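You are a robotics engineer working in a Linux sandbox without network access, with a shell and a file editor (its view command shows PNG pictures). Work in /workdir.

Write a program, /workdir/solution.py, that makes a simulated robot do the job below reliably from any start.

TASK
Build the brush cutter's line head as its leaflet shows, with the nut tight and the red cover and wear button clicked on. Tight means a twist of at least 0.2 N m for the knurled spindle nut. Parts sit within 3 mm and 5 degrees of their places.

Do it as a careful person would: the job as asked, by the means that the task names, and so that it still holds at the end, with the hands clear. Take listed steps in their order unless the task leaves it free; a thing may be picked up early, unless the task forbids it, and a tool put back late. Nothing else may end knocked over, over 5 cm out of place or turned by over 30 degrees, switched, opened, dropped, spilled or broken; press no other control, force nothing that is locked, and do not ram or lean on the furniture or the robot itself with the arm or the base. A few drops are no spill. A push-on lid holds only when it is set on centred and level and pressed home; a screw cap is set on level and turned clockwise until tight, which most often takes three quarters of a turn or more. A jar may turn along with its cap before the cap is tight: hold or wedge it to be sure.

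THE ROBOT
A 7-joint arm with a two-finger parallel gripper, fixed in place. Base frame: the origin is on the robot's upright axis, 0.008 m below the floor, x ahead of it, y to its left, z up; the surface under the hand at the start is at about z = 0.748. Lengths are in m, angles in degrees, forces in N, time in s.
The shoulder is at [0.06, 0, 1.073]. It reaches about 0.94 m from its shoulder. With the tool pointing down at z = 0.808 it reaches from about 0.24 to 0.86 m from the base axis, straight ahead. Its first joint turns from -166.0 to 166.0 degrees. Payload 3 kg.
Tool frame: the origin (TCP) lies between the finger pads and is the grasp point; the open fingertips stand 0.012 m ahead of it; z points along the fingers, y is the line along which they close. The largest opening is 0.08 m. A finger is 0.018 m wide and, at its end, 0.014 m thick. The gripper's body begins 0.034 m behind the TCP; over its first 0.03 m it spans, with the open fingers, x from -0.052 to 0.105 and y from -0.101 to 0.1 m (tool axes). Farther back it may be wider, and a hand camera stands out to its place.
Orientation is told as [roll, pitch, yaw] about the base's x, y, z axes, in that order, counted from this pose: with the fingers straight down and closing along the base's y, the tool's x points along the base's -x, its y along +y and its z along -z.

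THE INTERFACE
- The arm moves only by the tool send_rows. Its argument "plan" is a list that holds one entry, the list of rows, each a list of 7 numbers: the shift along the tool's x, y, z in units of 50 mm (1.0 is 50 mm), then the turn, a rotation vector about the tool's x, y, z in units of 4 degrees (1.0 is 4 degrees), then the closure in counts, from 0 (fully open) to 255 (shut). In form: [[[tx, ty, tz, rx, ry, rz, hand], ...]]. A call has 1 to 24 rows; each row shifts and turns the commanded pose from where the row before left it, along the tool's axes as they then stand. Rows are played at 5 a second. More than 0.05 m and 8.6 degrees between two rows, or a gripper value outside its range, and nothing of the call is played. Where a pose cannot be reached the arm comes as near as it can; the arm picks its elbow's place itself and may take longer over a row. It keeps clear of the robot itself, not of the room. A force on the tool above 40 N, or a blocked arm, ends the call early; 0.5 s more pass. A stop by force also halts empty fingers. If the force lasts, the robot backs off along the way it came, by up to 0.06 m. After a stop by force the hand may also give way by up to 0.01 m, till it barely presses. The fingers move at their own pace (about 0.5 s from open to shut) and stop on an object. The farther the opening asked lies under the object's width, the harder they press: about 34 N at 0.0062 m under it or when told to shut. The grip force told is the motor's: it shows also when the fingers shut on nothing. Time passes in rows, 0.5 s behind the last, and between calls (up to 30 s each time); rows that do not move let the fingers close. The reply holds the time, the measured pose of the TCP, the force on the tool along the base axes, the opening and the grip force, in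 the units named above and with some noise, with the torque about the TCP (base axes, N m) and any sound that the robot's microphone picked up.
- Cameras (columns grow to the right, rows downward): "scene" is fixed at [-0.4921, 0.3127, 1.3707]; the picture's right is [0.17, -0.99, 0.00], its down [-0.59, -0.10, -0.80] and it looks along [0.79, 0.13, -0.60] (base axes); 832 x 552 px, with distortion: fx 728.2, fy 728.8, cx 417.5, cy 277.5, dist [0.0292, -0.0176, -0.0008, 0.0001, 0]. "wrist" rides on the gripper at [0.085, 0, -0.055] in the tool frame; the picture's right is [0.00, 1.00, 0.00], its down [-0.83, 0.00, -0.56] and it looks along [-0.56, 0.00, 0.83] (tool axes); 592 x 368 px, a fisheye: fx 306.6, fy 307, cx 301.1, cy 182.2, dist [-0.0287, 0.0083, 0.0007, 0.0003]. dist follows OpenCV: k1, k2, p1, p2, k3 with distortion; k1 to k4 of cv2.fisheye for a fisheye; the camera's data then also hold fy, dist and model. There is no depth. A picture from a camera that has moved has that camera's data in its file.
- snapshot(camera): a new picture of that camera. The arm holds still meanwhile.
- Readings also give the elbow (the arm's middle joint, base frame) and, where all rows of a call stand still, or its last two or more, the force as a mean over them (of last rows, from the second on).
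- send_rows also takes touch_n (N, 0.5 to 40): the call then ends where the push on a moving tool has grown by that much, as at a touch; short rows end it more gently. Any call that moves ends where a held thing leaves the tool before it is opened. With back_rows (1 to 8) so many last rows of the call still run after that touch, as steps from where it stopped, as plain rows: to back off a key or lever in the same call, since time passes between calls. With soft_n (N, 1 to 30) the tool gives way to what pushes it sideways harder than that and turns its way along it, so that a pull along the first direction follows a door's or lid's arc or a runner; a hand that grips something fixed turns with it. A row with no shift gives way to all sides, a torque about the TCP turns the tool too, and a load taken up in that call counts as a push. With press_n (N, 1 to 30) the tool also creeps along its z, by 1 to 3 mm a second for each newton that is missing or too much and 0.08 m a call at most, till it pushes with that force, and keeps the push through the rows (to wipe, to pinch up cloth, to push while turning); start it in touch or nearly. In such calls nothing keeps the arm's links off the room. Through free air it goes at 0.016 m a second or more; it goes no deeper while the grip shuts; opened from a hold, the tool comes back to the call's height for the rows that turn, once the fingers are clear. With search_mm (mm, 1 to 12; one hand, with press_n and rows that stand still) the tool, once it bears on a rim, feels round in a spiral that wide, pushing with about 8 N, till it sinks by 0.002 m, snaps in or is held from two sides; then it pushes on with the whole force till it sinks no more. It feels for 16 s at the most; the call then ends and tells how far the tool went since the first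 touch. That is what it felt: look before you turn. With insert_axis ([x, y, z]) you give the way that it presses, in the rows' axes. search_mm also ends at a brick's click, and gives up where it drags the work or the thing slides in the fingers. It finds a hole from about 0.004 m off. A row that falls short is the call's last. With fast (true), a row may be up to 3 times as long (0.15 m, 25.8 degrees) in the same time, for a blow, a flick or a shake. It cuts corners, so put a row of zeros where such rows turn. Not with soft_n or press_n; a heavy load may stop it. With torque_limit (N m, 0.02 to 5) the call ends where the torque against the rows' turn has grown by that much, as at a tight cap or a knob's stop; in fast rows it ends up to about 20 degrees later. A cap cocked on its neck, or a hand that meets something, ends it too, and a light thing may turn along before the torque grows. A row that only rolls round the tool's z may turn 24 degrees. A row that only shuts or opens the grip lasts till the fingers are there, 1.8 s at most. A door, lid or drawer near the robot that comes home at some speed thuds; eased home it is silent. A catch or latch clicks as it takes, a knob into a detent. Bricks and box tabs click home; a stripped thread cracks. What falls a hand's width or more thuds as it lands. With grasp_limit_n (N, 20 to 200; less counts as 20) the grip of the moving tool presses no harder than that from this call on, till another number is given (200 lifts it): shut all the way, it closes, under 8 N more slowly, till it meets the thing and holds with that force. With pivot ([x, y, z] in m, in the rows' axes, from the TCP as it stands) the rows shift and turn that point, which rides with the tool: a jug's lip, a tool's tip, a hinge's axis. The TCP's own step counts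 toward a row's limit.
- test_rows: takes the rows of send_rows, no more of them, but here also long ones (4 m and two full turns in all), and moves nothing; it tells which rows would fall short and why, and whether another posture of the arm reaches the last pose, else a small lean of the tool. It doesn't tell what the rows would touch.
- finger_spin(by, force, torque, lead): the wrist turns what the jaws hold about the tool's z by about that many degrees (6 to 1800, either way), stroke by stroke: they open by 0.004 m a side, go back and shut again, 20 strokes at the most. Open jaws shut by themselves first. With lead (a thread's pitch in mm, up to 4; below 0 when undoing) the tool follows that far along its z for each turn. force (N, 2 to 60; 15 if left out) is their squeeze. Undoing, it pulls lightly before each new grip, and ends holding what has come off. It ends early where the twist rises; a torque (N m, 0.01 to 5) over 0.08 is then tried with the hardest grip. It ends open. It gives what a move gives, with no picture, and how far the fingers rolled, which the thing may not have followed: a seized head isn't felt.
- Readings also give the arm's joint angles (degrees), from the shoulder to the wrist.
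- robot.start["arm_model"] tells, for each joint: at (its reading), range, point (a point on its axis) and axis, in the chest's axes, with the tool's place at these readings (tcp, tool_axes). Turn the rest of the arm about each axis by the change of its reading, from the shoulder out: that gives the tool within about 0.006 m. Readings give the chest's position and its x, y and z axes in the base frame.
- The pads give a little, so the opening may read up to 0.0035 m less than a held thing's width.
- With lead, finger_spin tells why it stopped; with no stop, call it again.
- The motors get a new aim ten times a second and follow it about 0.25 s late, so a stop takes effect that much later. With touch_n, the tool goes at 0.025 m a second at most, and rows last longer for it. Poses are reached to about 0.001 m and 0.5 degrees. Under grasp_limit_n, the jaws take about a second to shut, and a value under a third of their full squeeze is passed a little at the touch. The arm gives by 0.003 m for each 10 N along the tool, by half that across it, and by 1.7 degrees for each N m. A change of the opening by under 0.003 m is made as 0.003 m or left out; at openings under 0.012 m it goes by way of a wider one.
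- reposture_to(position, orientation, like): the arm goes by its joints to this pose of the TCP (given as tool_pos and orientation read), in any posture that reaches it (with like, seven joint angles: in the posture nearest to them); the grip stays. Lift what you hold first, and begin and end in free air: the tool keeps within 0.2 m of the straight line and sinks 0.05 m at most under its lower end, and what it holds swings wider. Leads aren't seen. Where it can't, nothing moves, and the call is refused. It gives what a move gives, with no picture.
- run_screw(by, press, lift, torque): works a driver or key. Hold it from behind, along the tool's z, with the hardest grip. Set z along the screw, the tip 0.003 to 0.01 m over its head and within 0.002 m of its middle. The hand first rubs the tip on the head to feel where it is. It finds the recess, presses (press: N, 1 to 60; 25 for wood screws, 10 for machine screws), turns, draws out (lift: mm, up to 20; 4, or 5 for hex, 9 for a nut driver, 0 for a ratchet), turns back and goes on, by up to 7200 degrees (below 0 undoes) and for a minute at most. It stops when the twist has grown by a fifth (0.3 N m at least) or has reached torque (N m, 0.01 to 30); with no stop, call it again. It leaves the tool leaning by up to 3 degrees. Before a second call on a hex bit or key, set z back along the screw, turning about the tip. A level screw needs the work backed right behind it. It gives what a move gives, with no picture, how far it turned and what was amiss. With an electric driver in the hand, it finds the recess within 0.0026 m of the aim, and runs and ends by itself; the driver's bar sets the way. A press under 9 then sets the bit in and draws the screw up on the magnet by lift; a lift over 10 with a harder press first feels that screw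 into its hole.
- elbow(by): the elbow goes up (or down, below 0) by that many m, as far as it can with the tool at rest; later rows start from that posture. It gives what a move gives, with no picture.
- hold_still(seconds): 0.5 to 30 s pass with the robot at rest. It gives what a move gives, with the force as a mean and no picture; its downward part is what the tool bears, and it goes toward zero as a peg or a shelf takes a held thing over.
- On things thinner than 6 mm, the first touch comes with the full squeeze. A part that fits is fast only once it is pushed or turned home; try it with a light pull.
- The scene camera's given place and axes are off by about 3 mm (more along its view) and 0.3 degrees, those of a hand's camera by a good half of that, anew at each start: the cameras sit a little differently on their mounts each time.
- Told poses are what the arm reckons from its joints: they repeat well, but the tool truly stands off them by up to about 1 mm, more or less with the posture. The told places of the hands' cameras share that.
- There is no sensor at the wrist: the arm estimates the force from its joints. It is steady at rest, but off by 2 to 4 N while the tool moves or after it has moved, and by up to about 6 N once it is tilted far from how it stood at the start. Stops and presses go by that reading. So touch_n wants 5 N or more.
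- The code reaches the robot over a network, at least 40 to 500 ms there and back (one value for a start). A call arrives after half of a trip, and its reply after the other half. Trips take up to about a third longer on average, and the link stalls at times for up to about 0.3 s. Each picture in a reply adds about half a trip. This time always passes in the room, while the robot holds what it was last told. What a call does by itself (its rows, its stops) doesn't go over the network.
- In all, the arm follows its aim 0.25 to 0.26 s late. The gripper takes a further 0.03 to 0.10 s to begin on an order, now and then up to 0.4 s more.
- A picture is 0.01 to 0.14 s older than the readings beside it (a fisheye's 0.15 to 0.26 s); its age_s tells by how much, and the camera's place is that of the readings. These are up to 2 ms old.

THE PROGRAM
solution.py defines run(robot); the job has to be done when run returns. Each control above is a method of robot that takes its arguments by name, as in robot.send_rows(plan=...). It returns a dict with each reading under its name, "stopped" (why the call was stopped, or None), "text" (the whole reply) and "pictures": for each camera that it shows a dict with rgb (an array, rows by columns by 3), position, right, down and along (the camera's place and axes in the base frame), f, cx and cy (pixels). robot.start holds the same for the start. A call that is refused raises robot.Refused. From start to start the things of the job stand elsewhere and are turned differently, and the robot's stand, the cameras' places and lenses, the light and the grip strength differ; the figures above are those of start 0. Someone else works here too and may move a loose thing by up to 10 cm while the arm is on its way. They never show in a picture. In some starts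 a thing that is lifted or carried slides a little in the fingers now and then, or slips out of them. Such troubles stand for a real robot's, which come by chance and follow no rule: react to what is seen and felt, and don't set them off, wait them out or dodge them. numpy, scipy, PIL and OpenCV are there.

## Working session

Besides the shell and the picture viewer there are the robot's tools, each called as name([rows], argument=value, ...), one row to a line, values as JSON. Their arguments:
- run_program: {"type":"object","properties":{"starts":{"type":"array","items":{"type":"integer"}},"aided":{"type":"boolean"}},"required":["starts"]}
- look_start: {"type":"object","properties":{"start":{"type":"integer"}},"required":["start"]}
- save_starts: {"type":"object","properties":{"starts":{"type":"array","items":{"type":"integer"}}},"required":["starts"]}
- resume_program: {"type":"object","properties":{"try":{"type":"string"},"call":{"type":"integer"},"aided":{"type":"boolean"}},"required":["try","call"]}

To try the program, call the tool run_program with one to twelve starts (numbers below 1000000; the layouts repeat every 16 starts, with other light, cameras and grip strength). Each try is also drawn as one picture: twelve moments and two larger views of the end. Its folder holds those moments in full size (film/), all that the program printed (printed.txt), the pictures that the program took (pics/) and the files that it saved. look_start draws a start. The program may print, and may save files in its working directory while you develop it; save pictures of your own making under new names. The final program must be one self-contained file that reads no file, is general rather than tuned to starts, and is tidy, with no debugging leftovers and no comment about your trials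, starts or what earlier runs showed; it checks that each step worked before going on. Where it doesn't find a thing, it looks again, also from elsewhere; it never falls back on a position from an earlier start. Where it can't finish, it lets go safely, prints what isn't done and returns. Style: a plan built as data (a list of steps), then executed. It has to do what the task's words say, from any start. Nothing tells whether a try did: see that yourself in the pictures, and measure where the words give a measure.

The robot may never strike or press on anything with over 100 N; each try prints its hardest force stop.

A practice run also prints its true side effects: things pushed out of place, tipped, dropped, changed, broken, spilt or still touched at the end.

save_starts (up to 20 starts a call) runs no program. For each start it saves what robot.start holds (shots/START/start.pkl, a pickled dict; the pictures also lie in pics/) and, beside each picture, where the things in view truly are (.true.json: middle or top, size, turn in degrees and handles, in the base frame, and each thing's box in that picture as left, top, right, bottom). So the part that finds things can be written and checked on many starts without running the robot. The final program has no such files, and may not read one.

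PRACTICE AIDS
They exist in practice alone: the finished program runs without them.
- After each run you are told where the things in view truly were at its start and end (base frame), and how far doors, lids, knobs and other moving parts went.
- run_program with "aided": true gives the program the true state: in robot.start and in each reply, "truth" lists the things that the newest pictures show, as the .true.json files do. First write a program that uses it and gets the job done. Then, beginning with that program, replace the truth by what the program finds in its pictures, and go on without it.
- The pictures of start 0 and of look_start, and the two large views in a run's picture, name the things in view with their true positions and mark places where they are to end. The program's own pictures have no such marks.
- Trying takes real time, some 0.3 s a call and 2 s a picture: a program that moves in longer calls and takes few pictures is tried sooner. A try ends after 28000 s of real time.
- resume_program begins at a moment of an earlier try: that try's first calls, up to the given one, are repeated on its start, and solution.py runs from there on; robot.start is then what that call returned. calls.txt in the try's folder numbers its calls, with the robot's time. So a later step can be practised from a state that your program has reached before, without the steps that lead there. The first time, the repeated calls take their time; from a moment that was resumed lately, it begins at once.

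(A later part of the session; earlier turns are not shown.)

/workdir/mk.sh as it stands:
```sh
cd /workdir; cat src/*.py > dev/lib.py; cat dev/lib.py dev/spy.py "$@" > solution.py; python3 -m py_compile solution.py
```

```bash
cd /workdir && cat src/70_hand.py
```

```text
# ---------------------------------------------------------------- taking and carrying

HOVER = 55.0
CARRYING_HEIGHT = 44.0
MOST_STRAIN = 12.0
LEANS = (0, -12, 12, -22, 22, -30, 30, -38, 38, -48)
FARTHEST_LEANS = (33, -48)


@dataclass
class Grasp:
    """A tool pose in which the fingers, coming down with that opening, shut on something that wide.

    `askew` is the angle by which the pads miss being parallel to the faces that they meet.
    """
    tool: Pose
    width: float
    lean: float = 0.0
    askew: float = 0.0
    opening: float = WIDEST
    cost: float = np.inf


def grasps(part, pose, lean, rise=0.0, from_foot=None):
    """The ways to shut the fingers on the part as it lies, with the tool at that lean and that much higher than usual.

    A tipped part is taken at its middle, or else that far from its foot.
    """
    shape, a = part.shape, np.radians(abs(lean))
    over_tips = FINGERTIP * np.cos(a) + 9 * np.sin(a) + rise
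    if not pose.tipped and shape is HOUSING:
        return [Grasp(pose @ Pose.upright((0, 0, 0), side + by) @ Pose((0, 47.2, part.tips + over_tips), tool_axes(yaw, lean)), part.width, lean)
                for side in (0, 180) for by in range(-45, 46, 15) for yaw in (0, 180)]
    if not pose.tipped:
        frame, corners = pose @ Pose(UP * (part.tips + over_tips)), shape is EYELET
    else:
        point = pose.apply((from_foot or shape.height / 2) * UP)
        point[2] = max(point[2] + 3, shape.lowest(pose) + 1.5 + over_tips)
        frame, corners = Pose.upright(point, heading(pose.R[:, 2])), pose.tilt < 165
    outline, options = frame.local(pose.apply(shape.rims)), []
    for yaw in range(0, 360, 10):
        axes = tool_axes(yaw, lean)
        width = np.ptp(outline @ axes[:, 1]) if corners or pose.tipped else part.width
        options.append(Grasp(frame @ Pose(R=axes), width, lean, corners * abs(wrap(yaw, 90))))
    return options


def righted(pose, grasp):
    """The part's axes once the tool that holds it has swung over from its one farthest lean to the other."""
    return turn(grasp.tool.R[:, 1] * (2 * grasp.lean - sum(FARTHEST_LEANS))) @ pose.R


def ranked(options):
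    """The options that are possible at all, the cheapest first."""
    return sorted((option for option in options if np.isfinite(option.cost)), key=lambda option: option.cost)


def least_cost(options):
    return options[0].cost if options else np.inf


@dataclass
class Hold:
    """A part in the fingers, with its pose in the tool's frame and the offset at which the camera sees it there."""
    part: Part
    pose: Pose
    bias: np.ndarray


class Handler(Scout):
    """Picks parts up, keeps track of how they sit in the fingers, and puts them down."""

    def __init__(self, robot):
        super().__init__(robot)
        self.hold = None
        self.failed_grasps = []

    def rated(self, grasp, without=None, plays=(16, 10, 6)):
        """The grasp with its best opening and its cost, which is infinite where the hand cannot come down to it."""
        arm, tool, options = self.arm, grasp.tool, [replace(grasp, cost=np.inf)]
        way = [tool, tool.shifted(20 * UP), self.within_reach(tool.shifted(HOVER * UP))]
        if all(arm.reaches(pose, MOST_STRAIN) for pose in way):
            failures = sum(length(tool.p - other.p) < 15 and length(tool.R - other.R) < 0.6 for other in self.failed_grasps)
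            effort = abs(arm.twist(tool)) / 10 + 3 * arm.strain(tool) + abs(grasp.lean) + 2 * grasp.askew + 60 * failures
            for play in plays:
                opening = min(grasp.width + play, WIDEST)
                room = self.room_along(way, hand_points(opening), without)
                cost = effort + 2 * max(0, 15 - room) + 8 * max(0, 5 - room) + 1.2 * (plays[0] - play)
                options.append(replace(grasp, opening=opening, cost=cost if room > 2 and failures < 2 else np.inf))
                if room > 15 or room < -4:
                    break
        return min(options, key=lambda option: option.cost)

    def seatings(self, part, held, seat):
        """Tool poses, at hovering height over the seat, from which the part held that way can go down on it."""
        tools = [seat.shifted(HOVER * UP) @ Pose.upright((0, 0, 0), yaw) @ held.inverse() for yaw in range(0, 360, 180 if part.shape.keyed else 10)]
        return ranked(self.rated(Grasp(tool, part.width), part, plays=(6,)) for tool in tools)

    def useful_grasps(self, part, pose, seat):
        """Grasps with which a standing part can be fitted, or a tipped one can be turned toward upright."""
        if pose.tipped:
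            return ranked(self.rated(grasp, part) for lean in FARTHEST_LEANS for grasp in grasps(part, pose, lean, from_foot=17.5)
                          if not grasp.askew and Pose(R=righted(pose, grasp)).tilt < max(pose.tilt - 60, 25))
        options = ranked(self.rated(grasp, part) for grasp in grasps(part, pose, 0) if abs(grasp.width - part.width) < 1 and pose.tilt < 3)
        for grasp in options if part.shape.keyed else ():
            grasp.cost += 2 * least_cost(self.seatings(part, grasp.tool.inverse() @ pose, seat))
        return ranked(options)

    def first_in_reach(self, options):
        return next((grasp for grasp in options[:12] if self.arm.can_follow(grasp.tool.shifted(20 * UP), grasp.tool)), None)

    def any_grasp(self, part, pose):
        for rise in (0, 4):
            grasp = self.first_in_reach(ranked(self.rated(grasp, part) for lean in LEANS for grasp in grasps(part, pose, lean, rise)))
            if grasp:
                return grasp
        raise Trouble("the fingers cannot get at it")

    def fetch(self, part, seat):
        """Takes the part as its fitting needs; if it cannot be taken so, it is first moved or stood up."""
        for _ in range(8):
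            pose = self.locate(part)
            grasp = not pose.tipped and self.first_in_reach(self.useful_grasps(part, pose, seat))
            if not grasp:
                self.lay_ready(part, seat)
            elif self.take(part, grasp):
                return
        raise Trouble("it could not be taken the right way")

    def lay_ready(self, part, seat):
        """Moves the part to a free spot; a tipped one is turned toward upright on the way, if it can be."""
        pose = self.bench.loose[part]
        righting = pose.tipped and self.first_in_reach(self.useful_grasps(part, pose, seat))
        if self.take(part, righting or self.any_grasp(part, pose)):
            self.put_down(righted(pose, righting) if righting else settled(part, pose).R, seat)

    def take(self, part, grasp):
        """Shuts the fingers on the part. Returns False if a look shows that the grasp has to be planned anew."""
        arm, bench, shape = self.arm, self.bench, part.shape
        planned = bench.loose[part]
        arm.opening = grasp.opening
        self.failed_grasps.append(grasp.tool)
        self.travel(self.within_reach(grasp.tool.shifted(HOVER * UP)))
        self.failed_grasps.pop()
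        turns = range(-30, 31, 6) if planned.tipped else range(-90, 90, 6)
        score, pose = fit_near(shape, planned, [self.snapshot(bench.screens(part))], grid(8, 0.5), ON_BENCH, turns)
        bench.loose[part], bench.last_seen[part] = pose, planned.p
        if part.margin(score, pose) < 0:
            del bench.loose[part]
            return False
        if length(pose.p - planned.p) > 4 or length(turn_of(pose.R @ planned.R.T)) > 10:
            return False
        tool = pose @ planned.inverse() @ grasp.tool
        clear = pose.apply(shape.rims)[:, 2].max() + FINGERTIP + 8 - tool.p[2]
        self.failed_grasps.append(tool)
        if arm.move(tool.shifted(clear * UP)):
            arm.feel(-clear * UP, force=8, step=3)
        if length(arm.pose.p - tool.p) > 2.5:
            raise Trouble("the fingers did not get round it")
        arm.open_to(0)
        if abs(arm.gap - grasp.width) > (11 if pose.tipped or grasp.askew else 2.5) or arm.gap < 2:
            raise Trouble("the fingers did not get hold of it")
        held = arm.pose.inverse() @ bench.loose.pop(part)
        if shape is not HOUSING:
            held.p[1] -= shape.middle(held)[1]
        self.hold, self.load = Hold(part, held, np.zeros(6)), held.apply(shape.rims[::4])
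        score, self.hold.bias = self.slip_in(self.snapshot(bench.screens()))
        if shape is EYELET and not pose.tipped and part.margin(score, pose) < 0:
            self.let_go(grasp.opening, HOVER)
            return False
        self.failed_grasps.clear()
        return True

    def slip_in(self, view):
        """How well the picture shows the held part, and how far from where it should be, as a nudge in the tool's axes."""
        tool, held, shape = self.arm.pose, self.hold.pose, self.hold.part.shape
        pose = sweep(shape, [tool @ held], [view], stacked(grid(0.7, 0.35), np.arange(-12, 2, 0.3)), 1.0)[1]
        pose = refine(shape, pose, [view], (0.1, 1, 3, FIXED, 0.3, FIXED), tool.R)
        seen = tool.inverse() @ pose
        return match(shape, pose, [view]), np.r_[seen.p - held.p, turn_of(seen.R @ held.R.T)] - self.hold.bias

    def check_hold(self):
        """Looks whether the part has slid in the fingers, and allows for it."""
        slip = self.slip_in(self.snapshot())[1]
        if abs(slip[2]) > 1.2:
            self.hold.pose = self.hold.pose.nudged(slip)

    def clearest_bend(self, start, end, radius):
        """The place by way of which a thing gets from start to end with the least beneath it."""
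        bends = np.vstack([self.bench.inner_places(), (start + end) / 2])
        tracks = np.concatenate([np.linspace(start, bends, 25), np.linspace(bends, end, 25)])
        tracks[..., 2] = self.bench.level + 3
        room = self.bench.distances(tracks.reshape(-1, 3)).reshape(tracks.shape[:2]) - radius
        strides = np.linalg.norm(np.diff(tracks, axis=0), axis=2)
        return bends[(strides * (1 + 5 * np.clip(1 - room[1:] / 25, 0, 1.5))).sum(axis=0).argmin()]

    def carry(self, target):
        """Takes the held part to the target: low over the free bench at first, and up only near the gear head."""
        arm, bench, held, shape = self.arm, self.bench, self.hold.pose, self.hold.part.shape
        body = np.vstack([hand_points(arm.gap), self.load])
        first, last = (tool.shifted(UP * (bench.level + CARRYING_HEIGHT - shape.lowest(tool @ held))) for tool in (arm.aim, target))
        start, end = (shape.middle(tool @ held) for tool in (first, last))
        bend = last.shifted((self.clearest_bend(start, end, shape.radius) - end) * (1, 1, 0))
        wanted = min(4, self.room_along([first], body) - 1)

        def is_clear(tool):
            off_spindle = length((shape.middle(tool @ held) - bench.head.p)[:2]) - shape.radius
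            return arm.reaches(tool, MOST_STRAIN) and self.room_along([tool], body) > wanted and (off_spindle > 65 or length(end - bench.head.p) > 100)

        if first.p[2] > arm.aim.p[2] and wanted > 0:
            arm.move(self.within_reach(first), step=12)
            if arm.play(list(takewhile(is_clear, arm.way([bend, last], 22)))):
                raise Trouble("the arm met something on its way")
        self.travel(target)

    def free_spots(self, part):
        """Places in easy reach and away from the gear head where there is room to put the part down; the best first."""
        bench, spots = self.bench, self.bench.inner_places()
        spots = spots[np.linalg.norm(spots - bench.head.p, axis=1) > 165]
        room = bench.distances(spots + 3 * UP) - part.shape.radius
        reach = np.linalg.norm((spots - self.arm.shoulder)[:, :2], axis=1)
        cost = 3 * np.maximum(45 - room, 0) + np.maximum(np.abs(reach - 570) - 110, 0) + np.linalg.norm(spots - self.arm.pose.p, axis=1) / 20
        return [spots[i] for i in np.argsort(cost)[:60] if room[i] > 8]

    def put_down(self, axes, seat=None):
        """Puts the held part on a free spot, tilted as the axes say; with a seat, so that it can be taken usefully."""
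        arm, part = self.arm, self.hold.part
        shape, to_tool = part.shape, self.hold.pose.inverse()
        for spot in self.free_spots(part):
            poses = [shape.resting(spot, turn(UP * yaw) @ axes) for yaw in range(0, 360, 20)]
            options = ranked(self.rated(Grasp(pose @ to_tool, arm.gap)) for pose in poses)
            for option in options if seat and (shape is EYELET or axes[2, 2] < 0.8) else ():
                option.cost += least_cost(self.useful_grasps(part, settled(part, option.tool @ self.hold.pose), seat))
            release = self.first_in_reach(ranked(options))
            if release:
                break
        else:
            raise Trouble("there is no room to put it down")
        pose = release.tool @ self.hold.pose
        self.carry(release.tool.shifted(CARRYING_HEIGHT * UP))
        self.lower_to(release.tool)
        self.let_go(release.opening, 30)
        self.bench.loose[part] = settled(part, pose)

    def lower_to(self, tool):
        """Lowers the held part until it meets the bench, which it should with the tool in about that pose."""
        arm = self.arm
        for force in (6, 8, 10):
            if not arm.feel(min(tool.p[2] + 14 - arm.aim.p[2], 0) * UP, force, step=4):
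                arm.feel((tool.p[2] - 5 - arm.aim.p[2]) * UP, force - 1, step=1)
            if arm.pose.p[2] < tool.p[2] + 8:
                return
        self.failed_grasps.append(tool)
        raise Trouble("the hand is held up over the bench")

    def forget_hold(self):
        if self.hold:
            self.bench.last_seen[self.hold.part] = self.hold.part.shape.middle(self.arm.pose @ self.hold.pose)
        self.hold, self.load = None, NO_POINTS

    def let_go(self, opening, rise):
        self.forget_hold()
        self.arm.open_to(opening)
        self.arm.move(self.within_reach(self.arm.aim.shifted(rise * UP)), step=15)


def settled(part, pose):
    """How a part comes to rest when it is let go in that pose."""
    shape, axes = part.shape, pose.R
    tilt = min((Pose(R=turn(lie)).tilt for lie in (STANDING, *part.lies)), key=lambda tilt: abs(tilt - pose.tilt))
    hinge = np.cross(UP, axes[:, 2])
    return shape.resting(np.array([*shape.middle(pose)[:2], shape.lowest(pose)]), turn(hinge * (tilt - pose.tilt) / max(length(hinge), 1e-9)) @ axes)
```

```bash
cd /workdir && cat src/80_fit.py; cat dev/spy.py
```

```text
# ---------------------------------------------------------------- fitting

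THREAD_PITCH = 1.25
STROKE = 240.0
TIGHT = 0.2


@dataclass(frozen=True)
class Fitting:
    """One picture of the leaflet: a part, and the height of its foot over the bench once it is fitted.

    The part first meets the work with its foot at `entry`. In the fingers it may stop up to `slack` over
    its seat; `fasten`, if any, then brings it home. An eyelet's seat lies `aside` of the spindle.
    """
    part: Part
    height: float
    entry: float
    slack: float
    fasten: object = None
    aside: float = 0.0


class Fitter(Handler):
    """Puts the parts on the gear head."""

    def seat_of(self, fitting):
        """The eyelets' seats go with the housing, which has some play on the spindle."""
        bench = self.bench
        base = bench.fitted.get(SPOOL_HOUSING, bench.head) if fitting.aside else bench.head
        return Pose([*base.apply((fitting.aside, 0, 0))[:2], bench.level + fitting.height], base.R)

    def keep_in_reach(self, fitting):
        """Moves the part aside if, by its turn, the growing line head would make it hard to take."""
        for _ in range(4):
            if self.would_be_blocked(fitting):
                self.lay_ready(fitting.part, self.seat_of(fitting))

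    def would_be_blocked(self, fitting):
        bench, pose, fitted = self.bench, self.locate(fitting.part), self.bench.fitted
        bench.fitted = {earlier.part: self.seat_of(earlier) for earlier in LEAFLET_ORDER[:LEAFLET_ORDER.index(fitting)]}
        cost = least_cost(self.useful_grasps(fitting.part, pose, self.seat_of(fitting)))
        bench.fitted = fitted
        return cost > 45

    def fit(self, fitting):
        """Brings the part to its seat, unless a mishap has left it there; then fastens it and looks whether it sits right."""
        part, seat = fitting.part, self.seat_of(fitting)
        if not self.is_left_on_seat(fitting, seat):
            self.fetch(part, seat)
            self.set_on(fitting, seat)
        elif fitting.fasten:
            grasp = min(grasps(part, self.bench.loose[part], 0), key=lambda grasp: abs(self.arm.twist(grasp.tool)))
            if not self.take(part, replace(grasp, opening=part.width + 8)):
                raise Trouble("it has moved")
        if fitting.fasten:
            fitting.fasten(self, seat)
        self.let_go(part.width + 7, 45)
        self.check(fitting)

    def is_left_on_seat(self, fitting, seat):
        last_seen = self.bench.last_seen.get(fitting.part)
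        pose = last_seen is not None and length((last_seen - seat.p)[:2]) < 25 and self.look_on_seat(fitting)
        return pose and length((pose.p - seat.p)[:2]) < 2.5 and pose.p[2] - seat.p[2] < (fitting.slack if fitting.fasten else 2.5)

    def height_over(self, seat):
        return (self.arm.pose @ self.hold.pose).p[2] - seat.p[2]

    def over_seat(self, seat, height):
        options = self.seatings(self.hold.part, self.hold.pose, seat)
        if not options:
            raise Trouble("it sits in the fingers so that it cannot be fitted")
        return options[0].tool.shifted((height - HOVER) * UP)

    def set_on(self, fitting, seat):
        """Lowers the held part on its seat. While it lands on a rim, it is dabbed on at the likeliest place that is left."""
        arm, lead = self.arm, fitting.entry - fitting.height
        self.carry(self.over_seat(seat, lead + 14))
        self.check_hold()
        seated, places = self.over_seat(seat, 0), grid(3, 0.15)
        chances, height = (2 + (places ** 2).sum(axis=1)) ** -3.0, lead + 2.5
        arm.clicked = False
        for _ in range(70):
            place = places[chances.argmax()]
            arm.move(seated.shifted(place + (height + 1.5) * UP))
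            arm.feel(-(height + 5.5) * UP)
            height = self.height_over(seat)
            if height < fitting.slack:
                return
            for tried, certainty in (((arm.pose @ self.hold.pose).p - seat.p, 0.9), (place, 0.5)):
                chances *= 1 - certainty * np.exp(-((places - tried)[:, :2] ** 2).sum(axis=1) / 0.25)
        raise Trouble("it does not go down on its seat")

    def screw_down(self, seat):
        """Runs the nut down the stud, stroke by stroke, until the wrist feels that it is tight."""
        arm, to_go = self.arm, max(self.height_over(seat), 0)
        strokes = int(np.ceil(to_go / THREAD_PITCH * 360 / STROKE))
        level, lowest = arm.pose.p[2] - 0.8, arm.pose.p[2] - to_go
        axis = (arm.pose @ self.hold.pose).p[:2]
        self.forget_hold()
        for stroke in range(strokes + 6):
            arm.open_to(SPINDLE_NUT.width + 7)
            arm.roll(arm.twist(arm.aim) - STROKE / 2 - 20)
            arm.move(Pose([*axis, max(level, lowest)], tool_axes(arm.outward(seat.p) + STROKE / 2 + 20)))
            if stroke >= strokes and self.greatest_twist() > TIGHT:
                return
            arm.open_to(0)
            arm.roll(arm.twist(arm.aim) + STROKE / 2 - 20)
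            level -= THREAD_PITCH * STROKE / 360
        raise Trouble("it does not get tight")

    def greatest_twist(self):
        """Turns slowly, first with open fingers and then gripping. Returns the most twist that gripping added, in N m."""
        arm, twists = self.arm, []
        for count in range(34):
            if count == 12:
                arm.open_to(0)
            arm.roll(2)
            twists.append(arm.reply["ft_torque"][2])
        return np.convolve(twists[12:], np.ones(4) / 4, "valid").max() - np.mean(twists[2:12])

    def press_home(self, seat):
        """Presses straight down until the part has clicked."""
        arm = self.arm
        for _ in range(3):
            arm.play([arm.aim] * 15, press_n=30)
            arm.move(arm.pose)
            if arm.clicked:
                return
        raise Trouble("it does not click")

    def push_home(self, seat):
        """Lets go of the button and presses it in with the shut fingers."""
        arm = self.arm
        self.let_go(WEAR_BUTTON.width + 8, 22)
        arm.open_to(0)
        arm.feel(-20 * UP)
        self.press_home(seat)
        arm.move(arm.aim.shifted(10 * UP))

    def look_on_seat(self, fitting):
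        """Looks from two sides for the part on or over its seat. Returns its pose, or None."""
        bench, part, seat = self.bench, fitting.part, self.seat_of(fitting)
        self.arm.opening = WIDEST
        views = [self.look_at(part.shape.middle(seat), 150, yaw, bench.screens(part)) for yaw in (45, -45)]
        shifts = stacked(grid(3, 0.5), np.arange(-2, fitting.entry - fitting.height + 2))
        score, pose = fit_near(part.shape, seat, views, shifts, LEVEL, range(-12, 13, 2))
        bench.fitted.pop(part, None)
        bench.loose.pop(part, None)
        if part.margin(score, pose) > 0:
            bench.loose[part] = pose
        return bench.loose.get(part)

    def check(self, fitting):
        """Makes sure that the part is seen to sit on its seat."""
        seat, pose = self.seat_of(fitting), self.look_on_seat(fitting)
        if not pose:
            raise Trouble("it is not to be seen on its seat")
        rims = fitting.part.shape.rims
        if np.linalg.norm(pose.apply(rims) - seat.apply(rims), axis=1).mean() > 2.9:
            raise Trouble("it does not sit right")
        self.bench.fitted[fitting.part] = self.bench.loose.pop(fitting.part)

    def free_hand(self):
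        """Puts down what the fingers still hold, and lifts them clear."""
        arm, hold = self.arm, self.hold
        if hold and arm.opening == 0 and arm.gap > 2:
            try:
                arm.move(self.within_reach(arm.aim.shifted(45 * UP)), step=10)
                self.put_down(settled(hold.part, arm.pose @ hold.pose).R)
                return
            except Trouble as trouble:
                print(f"Putting down the {hold.part.name}: {trouble}.")
            if self.hold and arm.gap > 2:
                arm.feel((self.bench.level - arm.aim.p[2]) * UP, step=4)
        self.let_go(arm.gap + 6, 45)


# ---------------------------------------------------------------- the plan

@dataclass(frozen=True)
class Step:
    words: str
    action: object
    arguments: tuple = ()
    tries: int = 2
    needed: bool = True


LEAFLET_ORDER = [
    Fitting(GRASS_CUP, height=50, entry=81, slack=1.7),
    Fitting(DRIVE_PLATE, height=53, entry=81, slack=10),
    Fitting(SPOOL_HOUSING, height=64.5, entry=81, slack=2.5),
    Fitting(SPINDLE_NUT, height=69, entry=101, slack=9.8, fasten=Fitter.screw_down),
    Fitting(FIRST_EYELET, height=80.5, entry=101, slack=5, aside=-44.25),
    Fitting(SECOND_EYELET, height=80.5, entry=101, slack=5, aside=44.25),
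    Fitting(BUMP_SPRING, height=84, entry=101, slack=2.5),
    Fitting(LINE_SPOOL, height=69, entry=107, slack=3),
    Fitting(BUMP_KNOB, height=97, entry=107, slack=3),
    Fitting(SPOOL_COVER, height=95, entry=125, slack=4.5, fasten=Fitter.press_home),
    Fitting(WEAR_BUTTON, height=119, entry=125, slack=4.5, fasten=Fitter.push_home),
]
FIND_PARTS = Step("find the parts", Fitter.survey)
FREE_HAND = Step("take the hand clear", Fitter.free_hand)


def build_plan():
    fits = [Step(f"fit the {fitting.part.name}", Fitter.fit, (fitting,), tries=7) for fitting in LEAFLET_ORDER]
    precautions = [Step(f"keep the {fitting.part.name} in reach", Fitter.keep_in_reach, (fitting,), tries=3, needed=False)
                   for fitting in LEAFLET_ORDER]
    return [
        Step("find the gear head", Fitter.sight_gear_head),
        Step("measure the gear head", Fitter.measure_gear_head),
        FIND_PARTS,
        *fits[:2],
        *precautions[3:],
        *fits[2:4],
        Step("check the housing under the tight nut", Fitter.check, (LEAFLET_ORDER[2],)),
        *fits[4:],
        FREE_HAND,
    ]


def attempt(fitter, step):
    """Tries the step once. Returns whether it worked."""
    try:
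        step.action(fitter, *step.arguments)
        return True
    except (Trouble, fitter.robot.Refused) as trouble:
        print(f"Trying to {step.words}: {trouble}.")
        return False


def carry_out(fitter, step):
    """Does the step, starting it over after a mishap. Returns whether the plan can go on."""
    for count in range(step.tries):
        if count and count % 2 == 0:
            attempt(fitter, FIND_PARTS)
        if attempt(fitter, step):
            return True
        attempt(fitter, FREE_HAND)
    return not step.needed


def run(robot):
    fitter, plan = Fitter(robot), build_plan()
    while plan and carry_out(fitter, plan[0]):
        plan.pop(0)
    print(f"Not done: {', '.join(step.words for step in plan if step.needed)}." if plan else "The line head is built.")

import pickle, time, traceback
np.set_printoptions(precision=2, suppress=True, linewidth=170)
LOG = open('log.txt', 'w'); FITS = []; TRUTH = []
def note(*a): print(*a, file=LOG, flush=True)
class Spy:
    def __init__(s, r): s.r = r; s.start = r.start; s.Refused = r.Refused; s.n = 0; s.k = 0
    def __getattr__(s, name):
        def call(**kw):
            l = getattr(s.r, name)(**kw); s.n += 1
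            o = {k: (len(v[0]) if k == 'plan' else v) for k, v in kw.items()}
            if 'tool_pos' in l:
                extra = [x for x in l['text'].split('\n') if x.split(':')[0] not in ('clock','tool_pos','orientation','force','mean force','ft_torque','finger_gap','gripper_force','joint angles','elbow','chest position','chest axes',"joints allow a turn about the tool's z of")]
                extra = [x.replace("the force on the tool changed by as much as was asked; the commanded pose now lies on the row's line, as far along as the tool got", 'touch') for x in extra]
                extra = [x.split(' (the readings')[0] for x in extra if not x.startswith('stops so far')]
                note('#%d %.0fs' % (s.n, l['clock']), name if name != 'send_rows' else '', ' '.join('%s=%s' % x for x in o.items()), (np.array(l['tool_pos']) * 1000).round(1).tolist(), l['orientation'], 'F', l['force'], 'Tz', l['ft_torque'][2], 'g %.1f %.0f' % (l['finger_gap'] * 1000, l['gripper_force']), *extra)
            elif name == 'snapshot':
                s.k += 1
                for p in l['pictures'].values(): p['k'] = s.k
                note('#%d pic %d' % (s.n, s.k)); s.truth = l.get('truth'); TRUTH.append((s.k, s.truth))
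            else: note('#%d' % s.n, name, l['text'])
            return l
        return call
def shape_name(shape): return next((k for k, v in globals().items() if v is shape), None)
_match = match
def match(shape, pose, views, blur=0.6):
    m = _match(shape, pose, views, blur)
    import sys
    who = sys._getframe(1).f_code.co_name
    FITS.append(dict(shape=shape_name(shape), p=pose.p, R=pose.R, score=m, who=who, views=[(v.picture.get('k', 0), v.pose.p, v.pose.R) for v in views]))
    return m
def dump():
    pickle.dump((FITS, TRUTH), open('fits.pkl', 'wb'))
```

```bash
cd /workdir && sh mk.sh dev/x7.py && df -h /workdir | tail -1 && du -sh runs && cat dev/t22.py
```

```text
/dev/vda        252G  3.7G   78G   5% /
1.7G	runs
from t13 import *
f=fake('021_start14',30); b=f.bench; W=Pose.upright((0,0,12),45); b.head=W@b.head; b.leaflet=W@b.leaflet
pose=Pose.upright(b.head.apply((130,120,0))); print(pose.p,b.head.local(f.arm.shoulder),b.head.local(b.leaflet.p),b.leaflet.yaw-b.head.yaw)
out=turn(UP*f.arm.outward(pose.p))[:,0]
for lean in (26,28,30,32,34,36,38,42):
  for aside in (-20,-10,0,10,20):
    row=[]
    for short in (0,5,10,15,20,25):
        a=np.radians(lean); t=Pose(pose.p-short*out+UP*(4+12*np.cos(a)+9*np.sin(a)),tool_axes(f.arm.outward(pose.p)+aside,lean))
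        row.append('%5.1f/%4.1f'%(f.arm.spare_reach(t),f.room_along([t],hand_points(49),WEAR_BUTTON)))
    if aside==0 or lean in(30,36): print(lean,aside,*row,b.head.local(f.arm.wrist(t)))
print()
for lean,short in ((30,22),(34,17),(36,14),(38,12),(42,9)):
  for aside in (-10,-5,0):
    a=np.radians(lean); t=Pose(pose.p-short*out+UP*(1.5+12*np.cos(a)+9*np.sin(a)),tool_axes(f.arm.outward(pose.p)+aside,lean))
    H=hand_points(49); P=f.arm.outline([t],H); d=b.distances(P); n=len(H)
    i=d[:n].argmin(); j=n+d[n:].argmin()
    print(lean,short,aside,'spare %.1f'%f.arm.spare_reach(t),'hand',round(d[i],1),H[i],b.head.local(P[i]),'knuckle',round(d[j],1),b.head.local(P[j]),'lowest body',b.head.local(t.apply(HAND_BODY))[:,2].min().round(1))
```

run_program(starts=[100], aided=true)

```text
start 100: the program ran to its end; ended at 1933 s after 778 calls; force stops 0; side effects: none; picture: runs/025_start100/film.png
truly, at the start (base frame, m): grass cup middle [0.487, 0.174, 0.738], turned -179.0 degrees; drive plate middle [0.279, 0.356, 0.738], turned -85.0 degrees; spool housing middle [0.412, 0.446, 0.75], turned -104.0 degrees; line eyelet middle [0.527, 0.474, 0.742], turned -59.0 degrees; line eyelet middle [0.471, 0.551, 0.742], turned 159.0 degrees; bump spring middle [0.426, 0.293, 0.743], turned 97.0 degrees; wound line spool middle [0.613, 0.164, 0.751], turned 66.0 degrees; bump knob middle [0.737, 0.279, 0.746], turned -157.0 degrees; knurled spindle nut middle [0.437, 0.602, 0.743], turned 138.0 degrees; spool cover middle [0.83, 0.17, 0.742], turned -158.0 degrees; wear button middle [0.505, 0.273, 0.74], turned 122.0 degrees
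truly, at the end (base frame, m): spool housing middle [0.565, 0.314, 0.816], turned -34.0 degrees; line eyelet middle [0.527, 0.474, 0.742], turned -59.0 degrees; line eyelet middle [0.471, 0.551, 0.742], turned 159.0 degrees; bump spring middle [0.426, 0.293, 0.743], turned 97.0 degrees; wound line spool middle [0.613, 0.164, 0.751], turned 66.0 degrees; bump knob middle [0.737, 0.279, 0.746], turned -157.0 degrees; knurled spindle nut middle [0.582, 0.287, 0.813], turned -13.0 degrees; spool cover middle [0.83, 0.17, 0.742], turned -158.0 degrees; wear button middle [0.508, 0.154, 0.74], turned 102.0 degrees; cylinder head middle [0.896, 0.049, 0.746], turned -40.0 degrees; base gasket middle [0.801, -0.041, 0.748], turned -40.0 degrees; cylinder barrel middle [0.974, -0.021, 0.756], turned -40.0 degrees; copper head gasket middle [0.87, -0.099, 0.748], turned -40.0 degrees; yellow nut driver middle [0.988, -0.238, 0.747], turned -40.0 degrees; top end leaflet middle [1.254, 0.079, 0.865], turned -40.0 degrees; line head leaflet middle [0.784, 0.479, 0.865], turned -42.0 degrees
Trying to fit the spindle nut: it is not to be seen on its seat.
Trying to fit the spindle nut: it is nowhere to be seen.
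Trying to fit the spindle nut: it is nowhere to be seen.
Trying to fit the spindle nut: it is nowhere to be seen.
Trying to fit the spindle nut: it is nowhere to be seen.
Trying to fit the spindle nut: it is nowhere to be seen.
Trying to fit the spindle nut: it is nowhere to be seen.
Not done: fit the spindle nut, check the housing under the tight nut, fit the first eyelet, fit the second eyelet, fit the bump spring, fit the line spool, fit the bump knob, fit the spool cover, fit the wear button, take the hand clear.
```

```bash
cd /workdir && python3 dev/sum.py 025; grep -n -A75 'TAKE spindle nut' runs/025_start100/log.txt | cut -c1-260 | head -120
```

```text
100: cup pla p2 but/l12 hou nut T0.24 p2 !it is not to be seen o! S U:nut[31. -9. 81.] tilt 91 pic 50 !it is nowhere to be se! S U:nut[31. -9. 81.] tilt 91 pic 99 !it is nowhere to be se! S U:nut[31. -9. 81.] tilt 91 pic 134 !it is nowhere to be se! S U:nut[31. -9. 81.] tilt 91 pic 187 !it is nowhere to be se! S U:nut[31. -9. 81.] tilt 91 pic 218 !it is nowhere to be se! S U:nut[31. -9. 81.] tilt 91 pic 271 !it is nowhere to be se!
153:TAKE spindle nut [-282.  138.    0.] tilt 0 lean 0 twist 2 w 25 cost 0
154-#130 288s  plan=14 [436.3, 600.5, 804.0] [-0.1, 0.1, 60.0] F [0.3, -0.7, -0.8] Tz -0.08 g 41.0 0
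155-#131 pic 41
156-#132 290s  plan=2 [436.6, 601.0, 772.5] [-0.1, 0.1, 60.0] F [2.0, -0.4, -3.9] Tz -0.01 g 41.0 0
157-#133 293s  plan=8 touch_n=8 [436.7, 601.4, 750.0] [-0.1, 0.1, 60.0] F [2.0, -1.1, -1.6] Tz -0.16 g 41.0 0
158-#134 294s  plan=1 [436.7, 601.3, 750.0] [-0.1, 0.1, 60.0] F [2.0, -1.1, -1.8] Tz -0.16 g 24.6 39
159-#135 pic 42
160-  bias 42 0.66 [-0.6   0.42  0.3  -0.    0.05 -0.  ] true [-0.6  0.1 -0.7] 0
161-#136 296s  plan=5 [436.9, 600.6, 794.1] [-0.1, 0.1, 60.0] F [1.4, -0.2, -3.3] Tz -0.13 g 24.6 39
162-#137 299s  plan=9 [458.7, 438.1, 794.6] [-0.1, 0.0, 30.1] F [-0.8, 0.3, -1.6] Tz 0.02 g 24.6 40
163-#138 302s  plan=11 [564.8, 314.1, 865.1] [-0.1, 0.0, 30.1] F [1.8, 0.8, -2.0] Tz 0.22 g 24.6 39
164-#139 pic 43
165-  slip 43 0.55 [ 0.24  0.26 -0.17  0.   -0.05  0.  ] true [-0.5  0.7 -0.6] 0
166-#140 304s  plan=2 [564.6, 314.3, 855.5] [-0.1, 0.0, 30.1] F [0.8, 0.0, -3.7] Tz 0.0 g 24.6 39
167-#141 306s  plan=3 touch_n=6.0 [565.0, 314.4, 851.1] [-0.1, -0.1, 30.1] F [2.2, 0.9, -3.4] Tz -0.03 g 24.6 38
168-#142 310s  plan=24 touch_n=6.0 [564.4, 314.2, 829.7] [-0.1, 0.0, 30.1] F [2.1, -1.3, -2.3] Tz 0.06 g 24.6 39 stopped in row 17: touch
169-  over 10.7 [0.22 0.38]
170-#143 312s  plan=2 [563.8, 314.5, 831.6] [-0.1, 0.0, 30.1] F [2.9, -0.9, -4.1] Tz -0.04 g 24.6 38
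171-#144 313s  plan=11 touch_n=6.0 [563.7, 314.1, 828.7] [-0.1, 0.0, 30.1] F [3.9, -0.9, -2.4] Tz -0.02 g 24.6 38 stopped in row 4: touch
172-  over 9.7 [-0.25 -0.15]
173-#145 315s  plan=1 [563.8, 314.1, 828.8] [-0.1, 0.0, 29.6] F [4.3, -1.1, -2.3] Tz -0.01 g 31.7 0
174-#146 317s  plan=6 [563.3, 314.5, 829.2] [0.1, -0.2, 172.2] F [4.8, 0.5, -2.3] Tz -0.09 g 31.7 0
175-#147 318s  plan=2 [563.1, 314.1, 828.3] [0.2, -0.2, 171.8] F [4.0, 0.7, -1.8] Tz -0.17 g 31.7 0
176-#148 320s  plan=1 [564.3, 313.8, 828.0] [0.2, -0.2, 171.8] F [4.6, 0.5, -2.9] Tz -0.2 g 0.0 30
177-#149 322s  plan=10 [564.1, 314.1, 827.6] [-0.1, 0.0, -68.4] F [1.2, 0.4, -1.4] Tz -0.04 g 0.0 30
178-#150 324s  plan=1 [563.8, 314.8, 827.8] [-0.1, 0.0, -68.2] F [1.6, 0.6, -1.9] Tz 0.06 g 32.0 0
179-#151 327s  plan=10 [563.3, 314.7, 827.9] [-0.1, 0.1, 172.3] F [3.0, -0.4, -1.9] Tz -0.13 g 32.0 0
180-#152 328s  plan=2 [564.4, 314.1, 827.0] [-0.1, 0.1, 171.7] F [2.7, -0.7, -1.5] Tz -0.12 g 32.0 0
181-#153 329s  plan=1 [564.3, 314.1, 827.0] [-0.1, 0.1, 171.7] F [2.6, -0.7, -1.5] Tz -0.12 g 0.0 31
182-#154 332s  plan=10 [564.0, 314.8, 826.6] [-0.4, 0.1, -68.6] F [2.3, 0.3, -2.6] Tz -0.07 g 0.0 30
183-#155 333s  plan=1 [563.9, 314.3, 827.1] [-0.4, 0.0, -68.1] F [1.7, 2.0, -2.8] Tz -0.06 g 32.0 0
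184-#156 336s  plan=10 [563.5, 315.0, 827.6] [-0.1, 0.1, 172.3] F [2.0, 0.4, -4.1] Tz 0.11 g 32.0 0
185-#157 338s  plan=2 [563.7, 314.2, 826.9] [-0.1, 0.0, 171.9] F [2.6, 1.6, -2.6] Tz 0.07 g 32.0 0
186-#158 339s  plan=1 [563.9, 314.2, 825.9] [-0.1, 0.0, 171.9] F [2.3, 1.0, -2.7] Tz 0.11 g 0.0 30
187-#159 342s  plan=10 [563.5, 314.2, 825.9] [-0.3, -0.1, -68.5] F [2.4, -1.1, -2.7] Tz 0.15 g 0.0 30
188-#160 343s  plan=1 [563.7, 314.4, 826.2] [-0.2, -0.1, -68.1] F [3.5, -1.1, -2.3] Tz 0.16 g 32.0 0
189-#161 346s  plan=11 [564.0, 314.0, 826.7] [0.2, 0.1, 172.4] F [2.4, -0.9, -2.2] Tz -0.07 g 32.0 0
190-#162 347s  plan=2 [564.3, 314.8, 826.2] [0.1, 0.1, 171.9] F [3.1, -1.1, -0.8] Tz -0.05 g 32.0 0
191-#163 349s  plan=1 [564.0, 314.6, 824.8] [0.1, 0.1, 171.9] F [2.8, -0.9, -2.5] Tz 0.03 g 0.0 29
192-#164 352s  plan=10 [564.0, 314.8, 825.2] [0.1, -0.1, -68.5] F [1.1, -1.6, -3.7] Tz -0.18 g 0.0 30
193-#165 353s  plan=1 [564.1, 314.7, 825.3] [0.1, -0.1, -68.1] F [1.3, -1.2, -3.1] Tz -0.18 g 32.0 0
194-#166 356s  plan=10 [563.7, 314.1, 825.7] [0.0, -0.2, 172.4] F [0.1, -0.6, 1.2] Tz -0.1 g 32.0 0
195-#167 357s  plan=2 [564.0, 314.2, 824.3] [-0.1, -0.2, 171.9] F [2.1, -1.2, -0.3] Tz -0.04 g 32.0 0
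196-#168 358s  plan=1 [563.9, 314.3, 824.8] [-0.1, -0.2, 172.0] F [1.8, -1.2, 2.2] Tz -0.04 g 0.0 30
197-#169 361s  plan=10 [563.6, 314.1, 824.8] [-0.2, 0.2, -68.5] F [1.0, -0.6, 2.0] Tz -0.01 g 0.0 30
198-#170 363s  plan=1 [563.3, 314.2, 824.8] [-0.3, 0.2, -68.6] F [1.6, -0.2, -0.5] Tz 0.08 g 32.0 0
199-#171 366s  plan=11 [564.2, 314.6, 824.1] [0.0, 0.1, 172.3] F [2.2, -0.7, -0.5] Tz -0.06 g 32.0 0
200-#172 367s  plan=2 [563.8, 314.3, 823.2] [0.0, 0.1, 171.8] F [1.8, -0.6, -1.4] Tz 0.05 g 32.0 0
201-#173 369s  plan=1 [563.8, 314.0, 823.3] [0.0, 0.1, 171.8] F [0.8, -1.8, -2.3] Tz 0.0 g 7.4 39
202-#174 372s  plan=10 [564.1, 314.0, 823.6] [0.0, -0.2, -67.9] F [3.8, 0.2, -1.6] Tz 0.08 g 7.4 39
203-#175 373s  plan=1 [564.1, 314.0, 823.6] [0.0, -0.2, -67.9] F [3.0, 0.3, -1.5] Tz 0.03 g 32.3 0
204-#176 376s  plan=10 [563.6, 314.5, 823.1] [0.1, 0.2, 172.4] F [2.9, 0.9, -1.3] Tz -0.12 g 32.3 0
205-#177 377s  plan=2 [563.7, 314.3, 823.0] [0.1, 0.2, 171.8] F [2.5, 1.7, -1.4] Tz 0.01 g 32.3 0
206-#178 378s  plan=1 [563.7, 314.1, 823.1] [0.0, -0.4, 171.7] F [1.9, 1.2, -1.0] Tz -0.06 g 7.4 39
207-#179 381s  plan=10 [564.1, 313.9, 823.1] [0.1, -0.1, -68.1] F [2.6, -2.2, -2.4] Tz 0.19 g 7.4 39
208-#180 382s  plan=1 [564.1, 313.9, 823.1] [0.1, -0.1, -68.1] F [2.0, -2.8, -2.5] Tz 0.07 g 32.3 0
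209-#181 385s  plan=10 [563.7, 314.4, 822.8] [0.2, 0.1, 172.3] F [1.2, 1.5, -2.7] Tz -0.08 g 32.3 0
210-#182 386s  plan=2 [564.1, 314.5, 821.8] [0.1, 0.1, 171.8] F [2.3, 1.4, -2.6] Tz 0.04 g 32.3 0
211-#183 388s  plan=1 [563.9, 313.9, 821.9] [0.1, 0.1, 171.8] F [1.5, -0.9, -2.2] Tz 0.05 g 7.4 39
212-#184 391s  plan=10 [564.1, 313.8, 822.0] [-0.1, -0.1, -67.6] F [1.5, 0.2, -0.7] Tz 0.18 g 7.4 39
213-#185 392s  plan=1 [564.0, 314.1, 822.1] [-0.1, -0.1, -67.7] F [1.0, 1.4, -0.6] Tz 0.01 g 32.3 0
214-#186 395s  plan=11 [564.1, 313.8, 821.7] [0.2, -0.1, 172.6] F [2.7, -1.4, -1.1] Tz -0.18 g 32.3 0
215-#187 396s  plan=2 [564.1, 313.9, 820.6] [0.2, -0.2, 172.1] F [2.7, -1.1, -0.6] Tz -0.06 g 32.3 0
216-#188 398s  plan=1 [564.1, 313.6, 820.7] [0.2, -0.2, 172.1] F [2.6, -1.8, -0.8] Tz -0.06 g 7.4 39
217-#189 401s  plan=11 [564.2, 313.4, 821.0] [-0.2, 0.2, -67.9] F [0.1, -2.3, -0.8] Tz -0.07 g 7.4 39
218-#190 402s  plan=1 [564.2, 313.4, 821.0] [-0.2, 0.2, -67.9] F [0.5, -1.1, -0.7] Tz -0.19 g 32.3 0
219-#191 405s  plan=11 [564.7, 314.3, 821.5] [-0.2, -0.1, 172.7] F [1.1, -1.1, -2.4] Tz -0.05 g 32.3 0
220-#192 406s  plan=2 [563.6, 314.9, 820.4] [-0.2, -0.1, 172.2] F [3.1, -1.7, -1.6] Tz -0.06 g 32.3 0
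221-#193 408s  plan=1 [563.4, 313.9, 820.4] [-0.1, -0.2, 172.1] F [3.0, -3.6, -2.0] Tz -0.1 g 7.4 39
222-#194 411s  plan=11 [563.8, 314.4, 820.8] [0.0, 0.0, -67.8] F [0.2, 0.1, -3.7] Tz 0.1 g 7.4 39
223-#195 412s  plan=1 [563.8, 314.4, 820.7] [0.0, 0.0, -67.8] F [-0.3, -0.2, -3.8] Tz 0.09 g 32.3 0
224-#196 415s  plan=10 [563.7, 314.0, 820.4] [0.0, 0.1, 172.6] F [3.3, -2.0, -1.4] Tz -0.15 g 32.3 0
225-#197 416s  plan=2 [563.6, 314.1, 820.4] [-0.1, 0.1, 172.1] F [3.3, -2.3, -1.6] Tz -0.13 g 32.3 0
226-#198 418s  plan=1 [563.5, 313.9, 819.4] [-0.1, 0.1, 172.1] F [3.0, -2.0, -1.1] Tz -0.05 g 7.4 38
227-#199 421s  plan=11 [564.1, 313.8, 819.3] [0.0, 0.0, -67.8] F [0.4, 0.7, -1.3] Tz 0.08 g 7.4 39
228-#200 422s  plan=1 [564.1, 313.8, 819.4] [0.0, 0.0, -67.8] F [1.0, 0.8, -1.4] Tz -0.01 g 32.3 0
```

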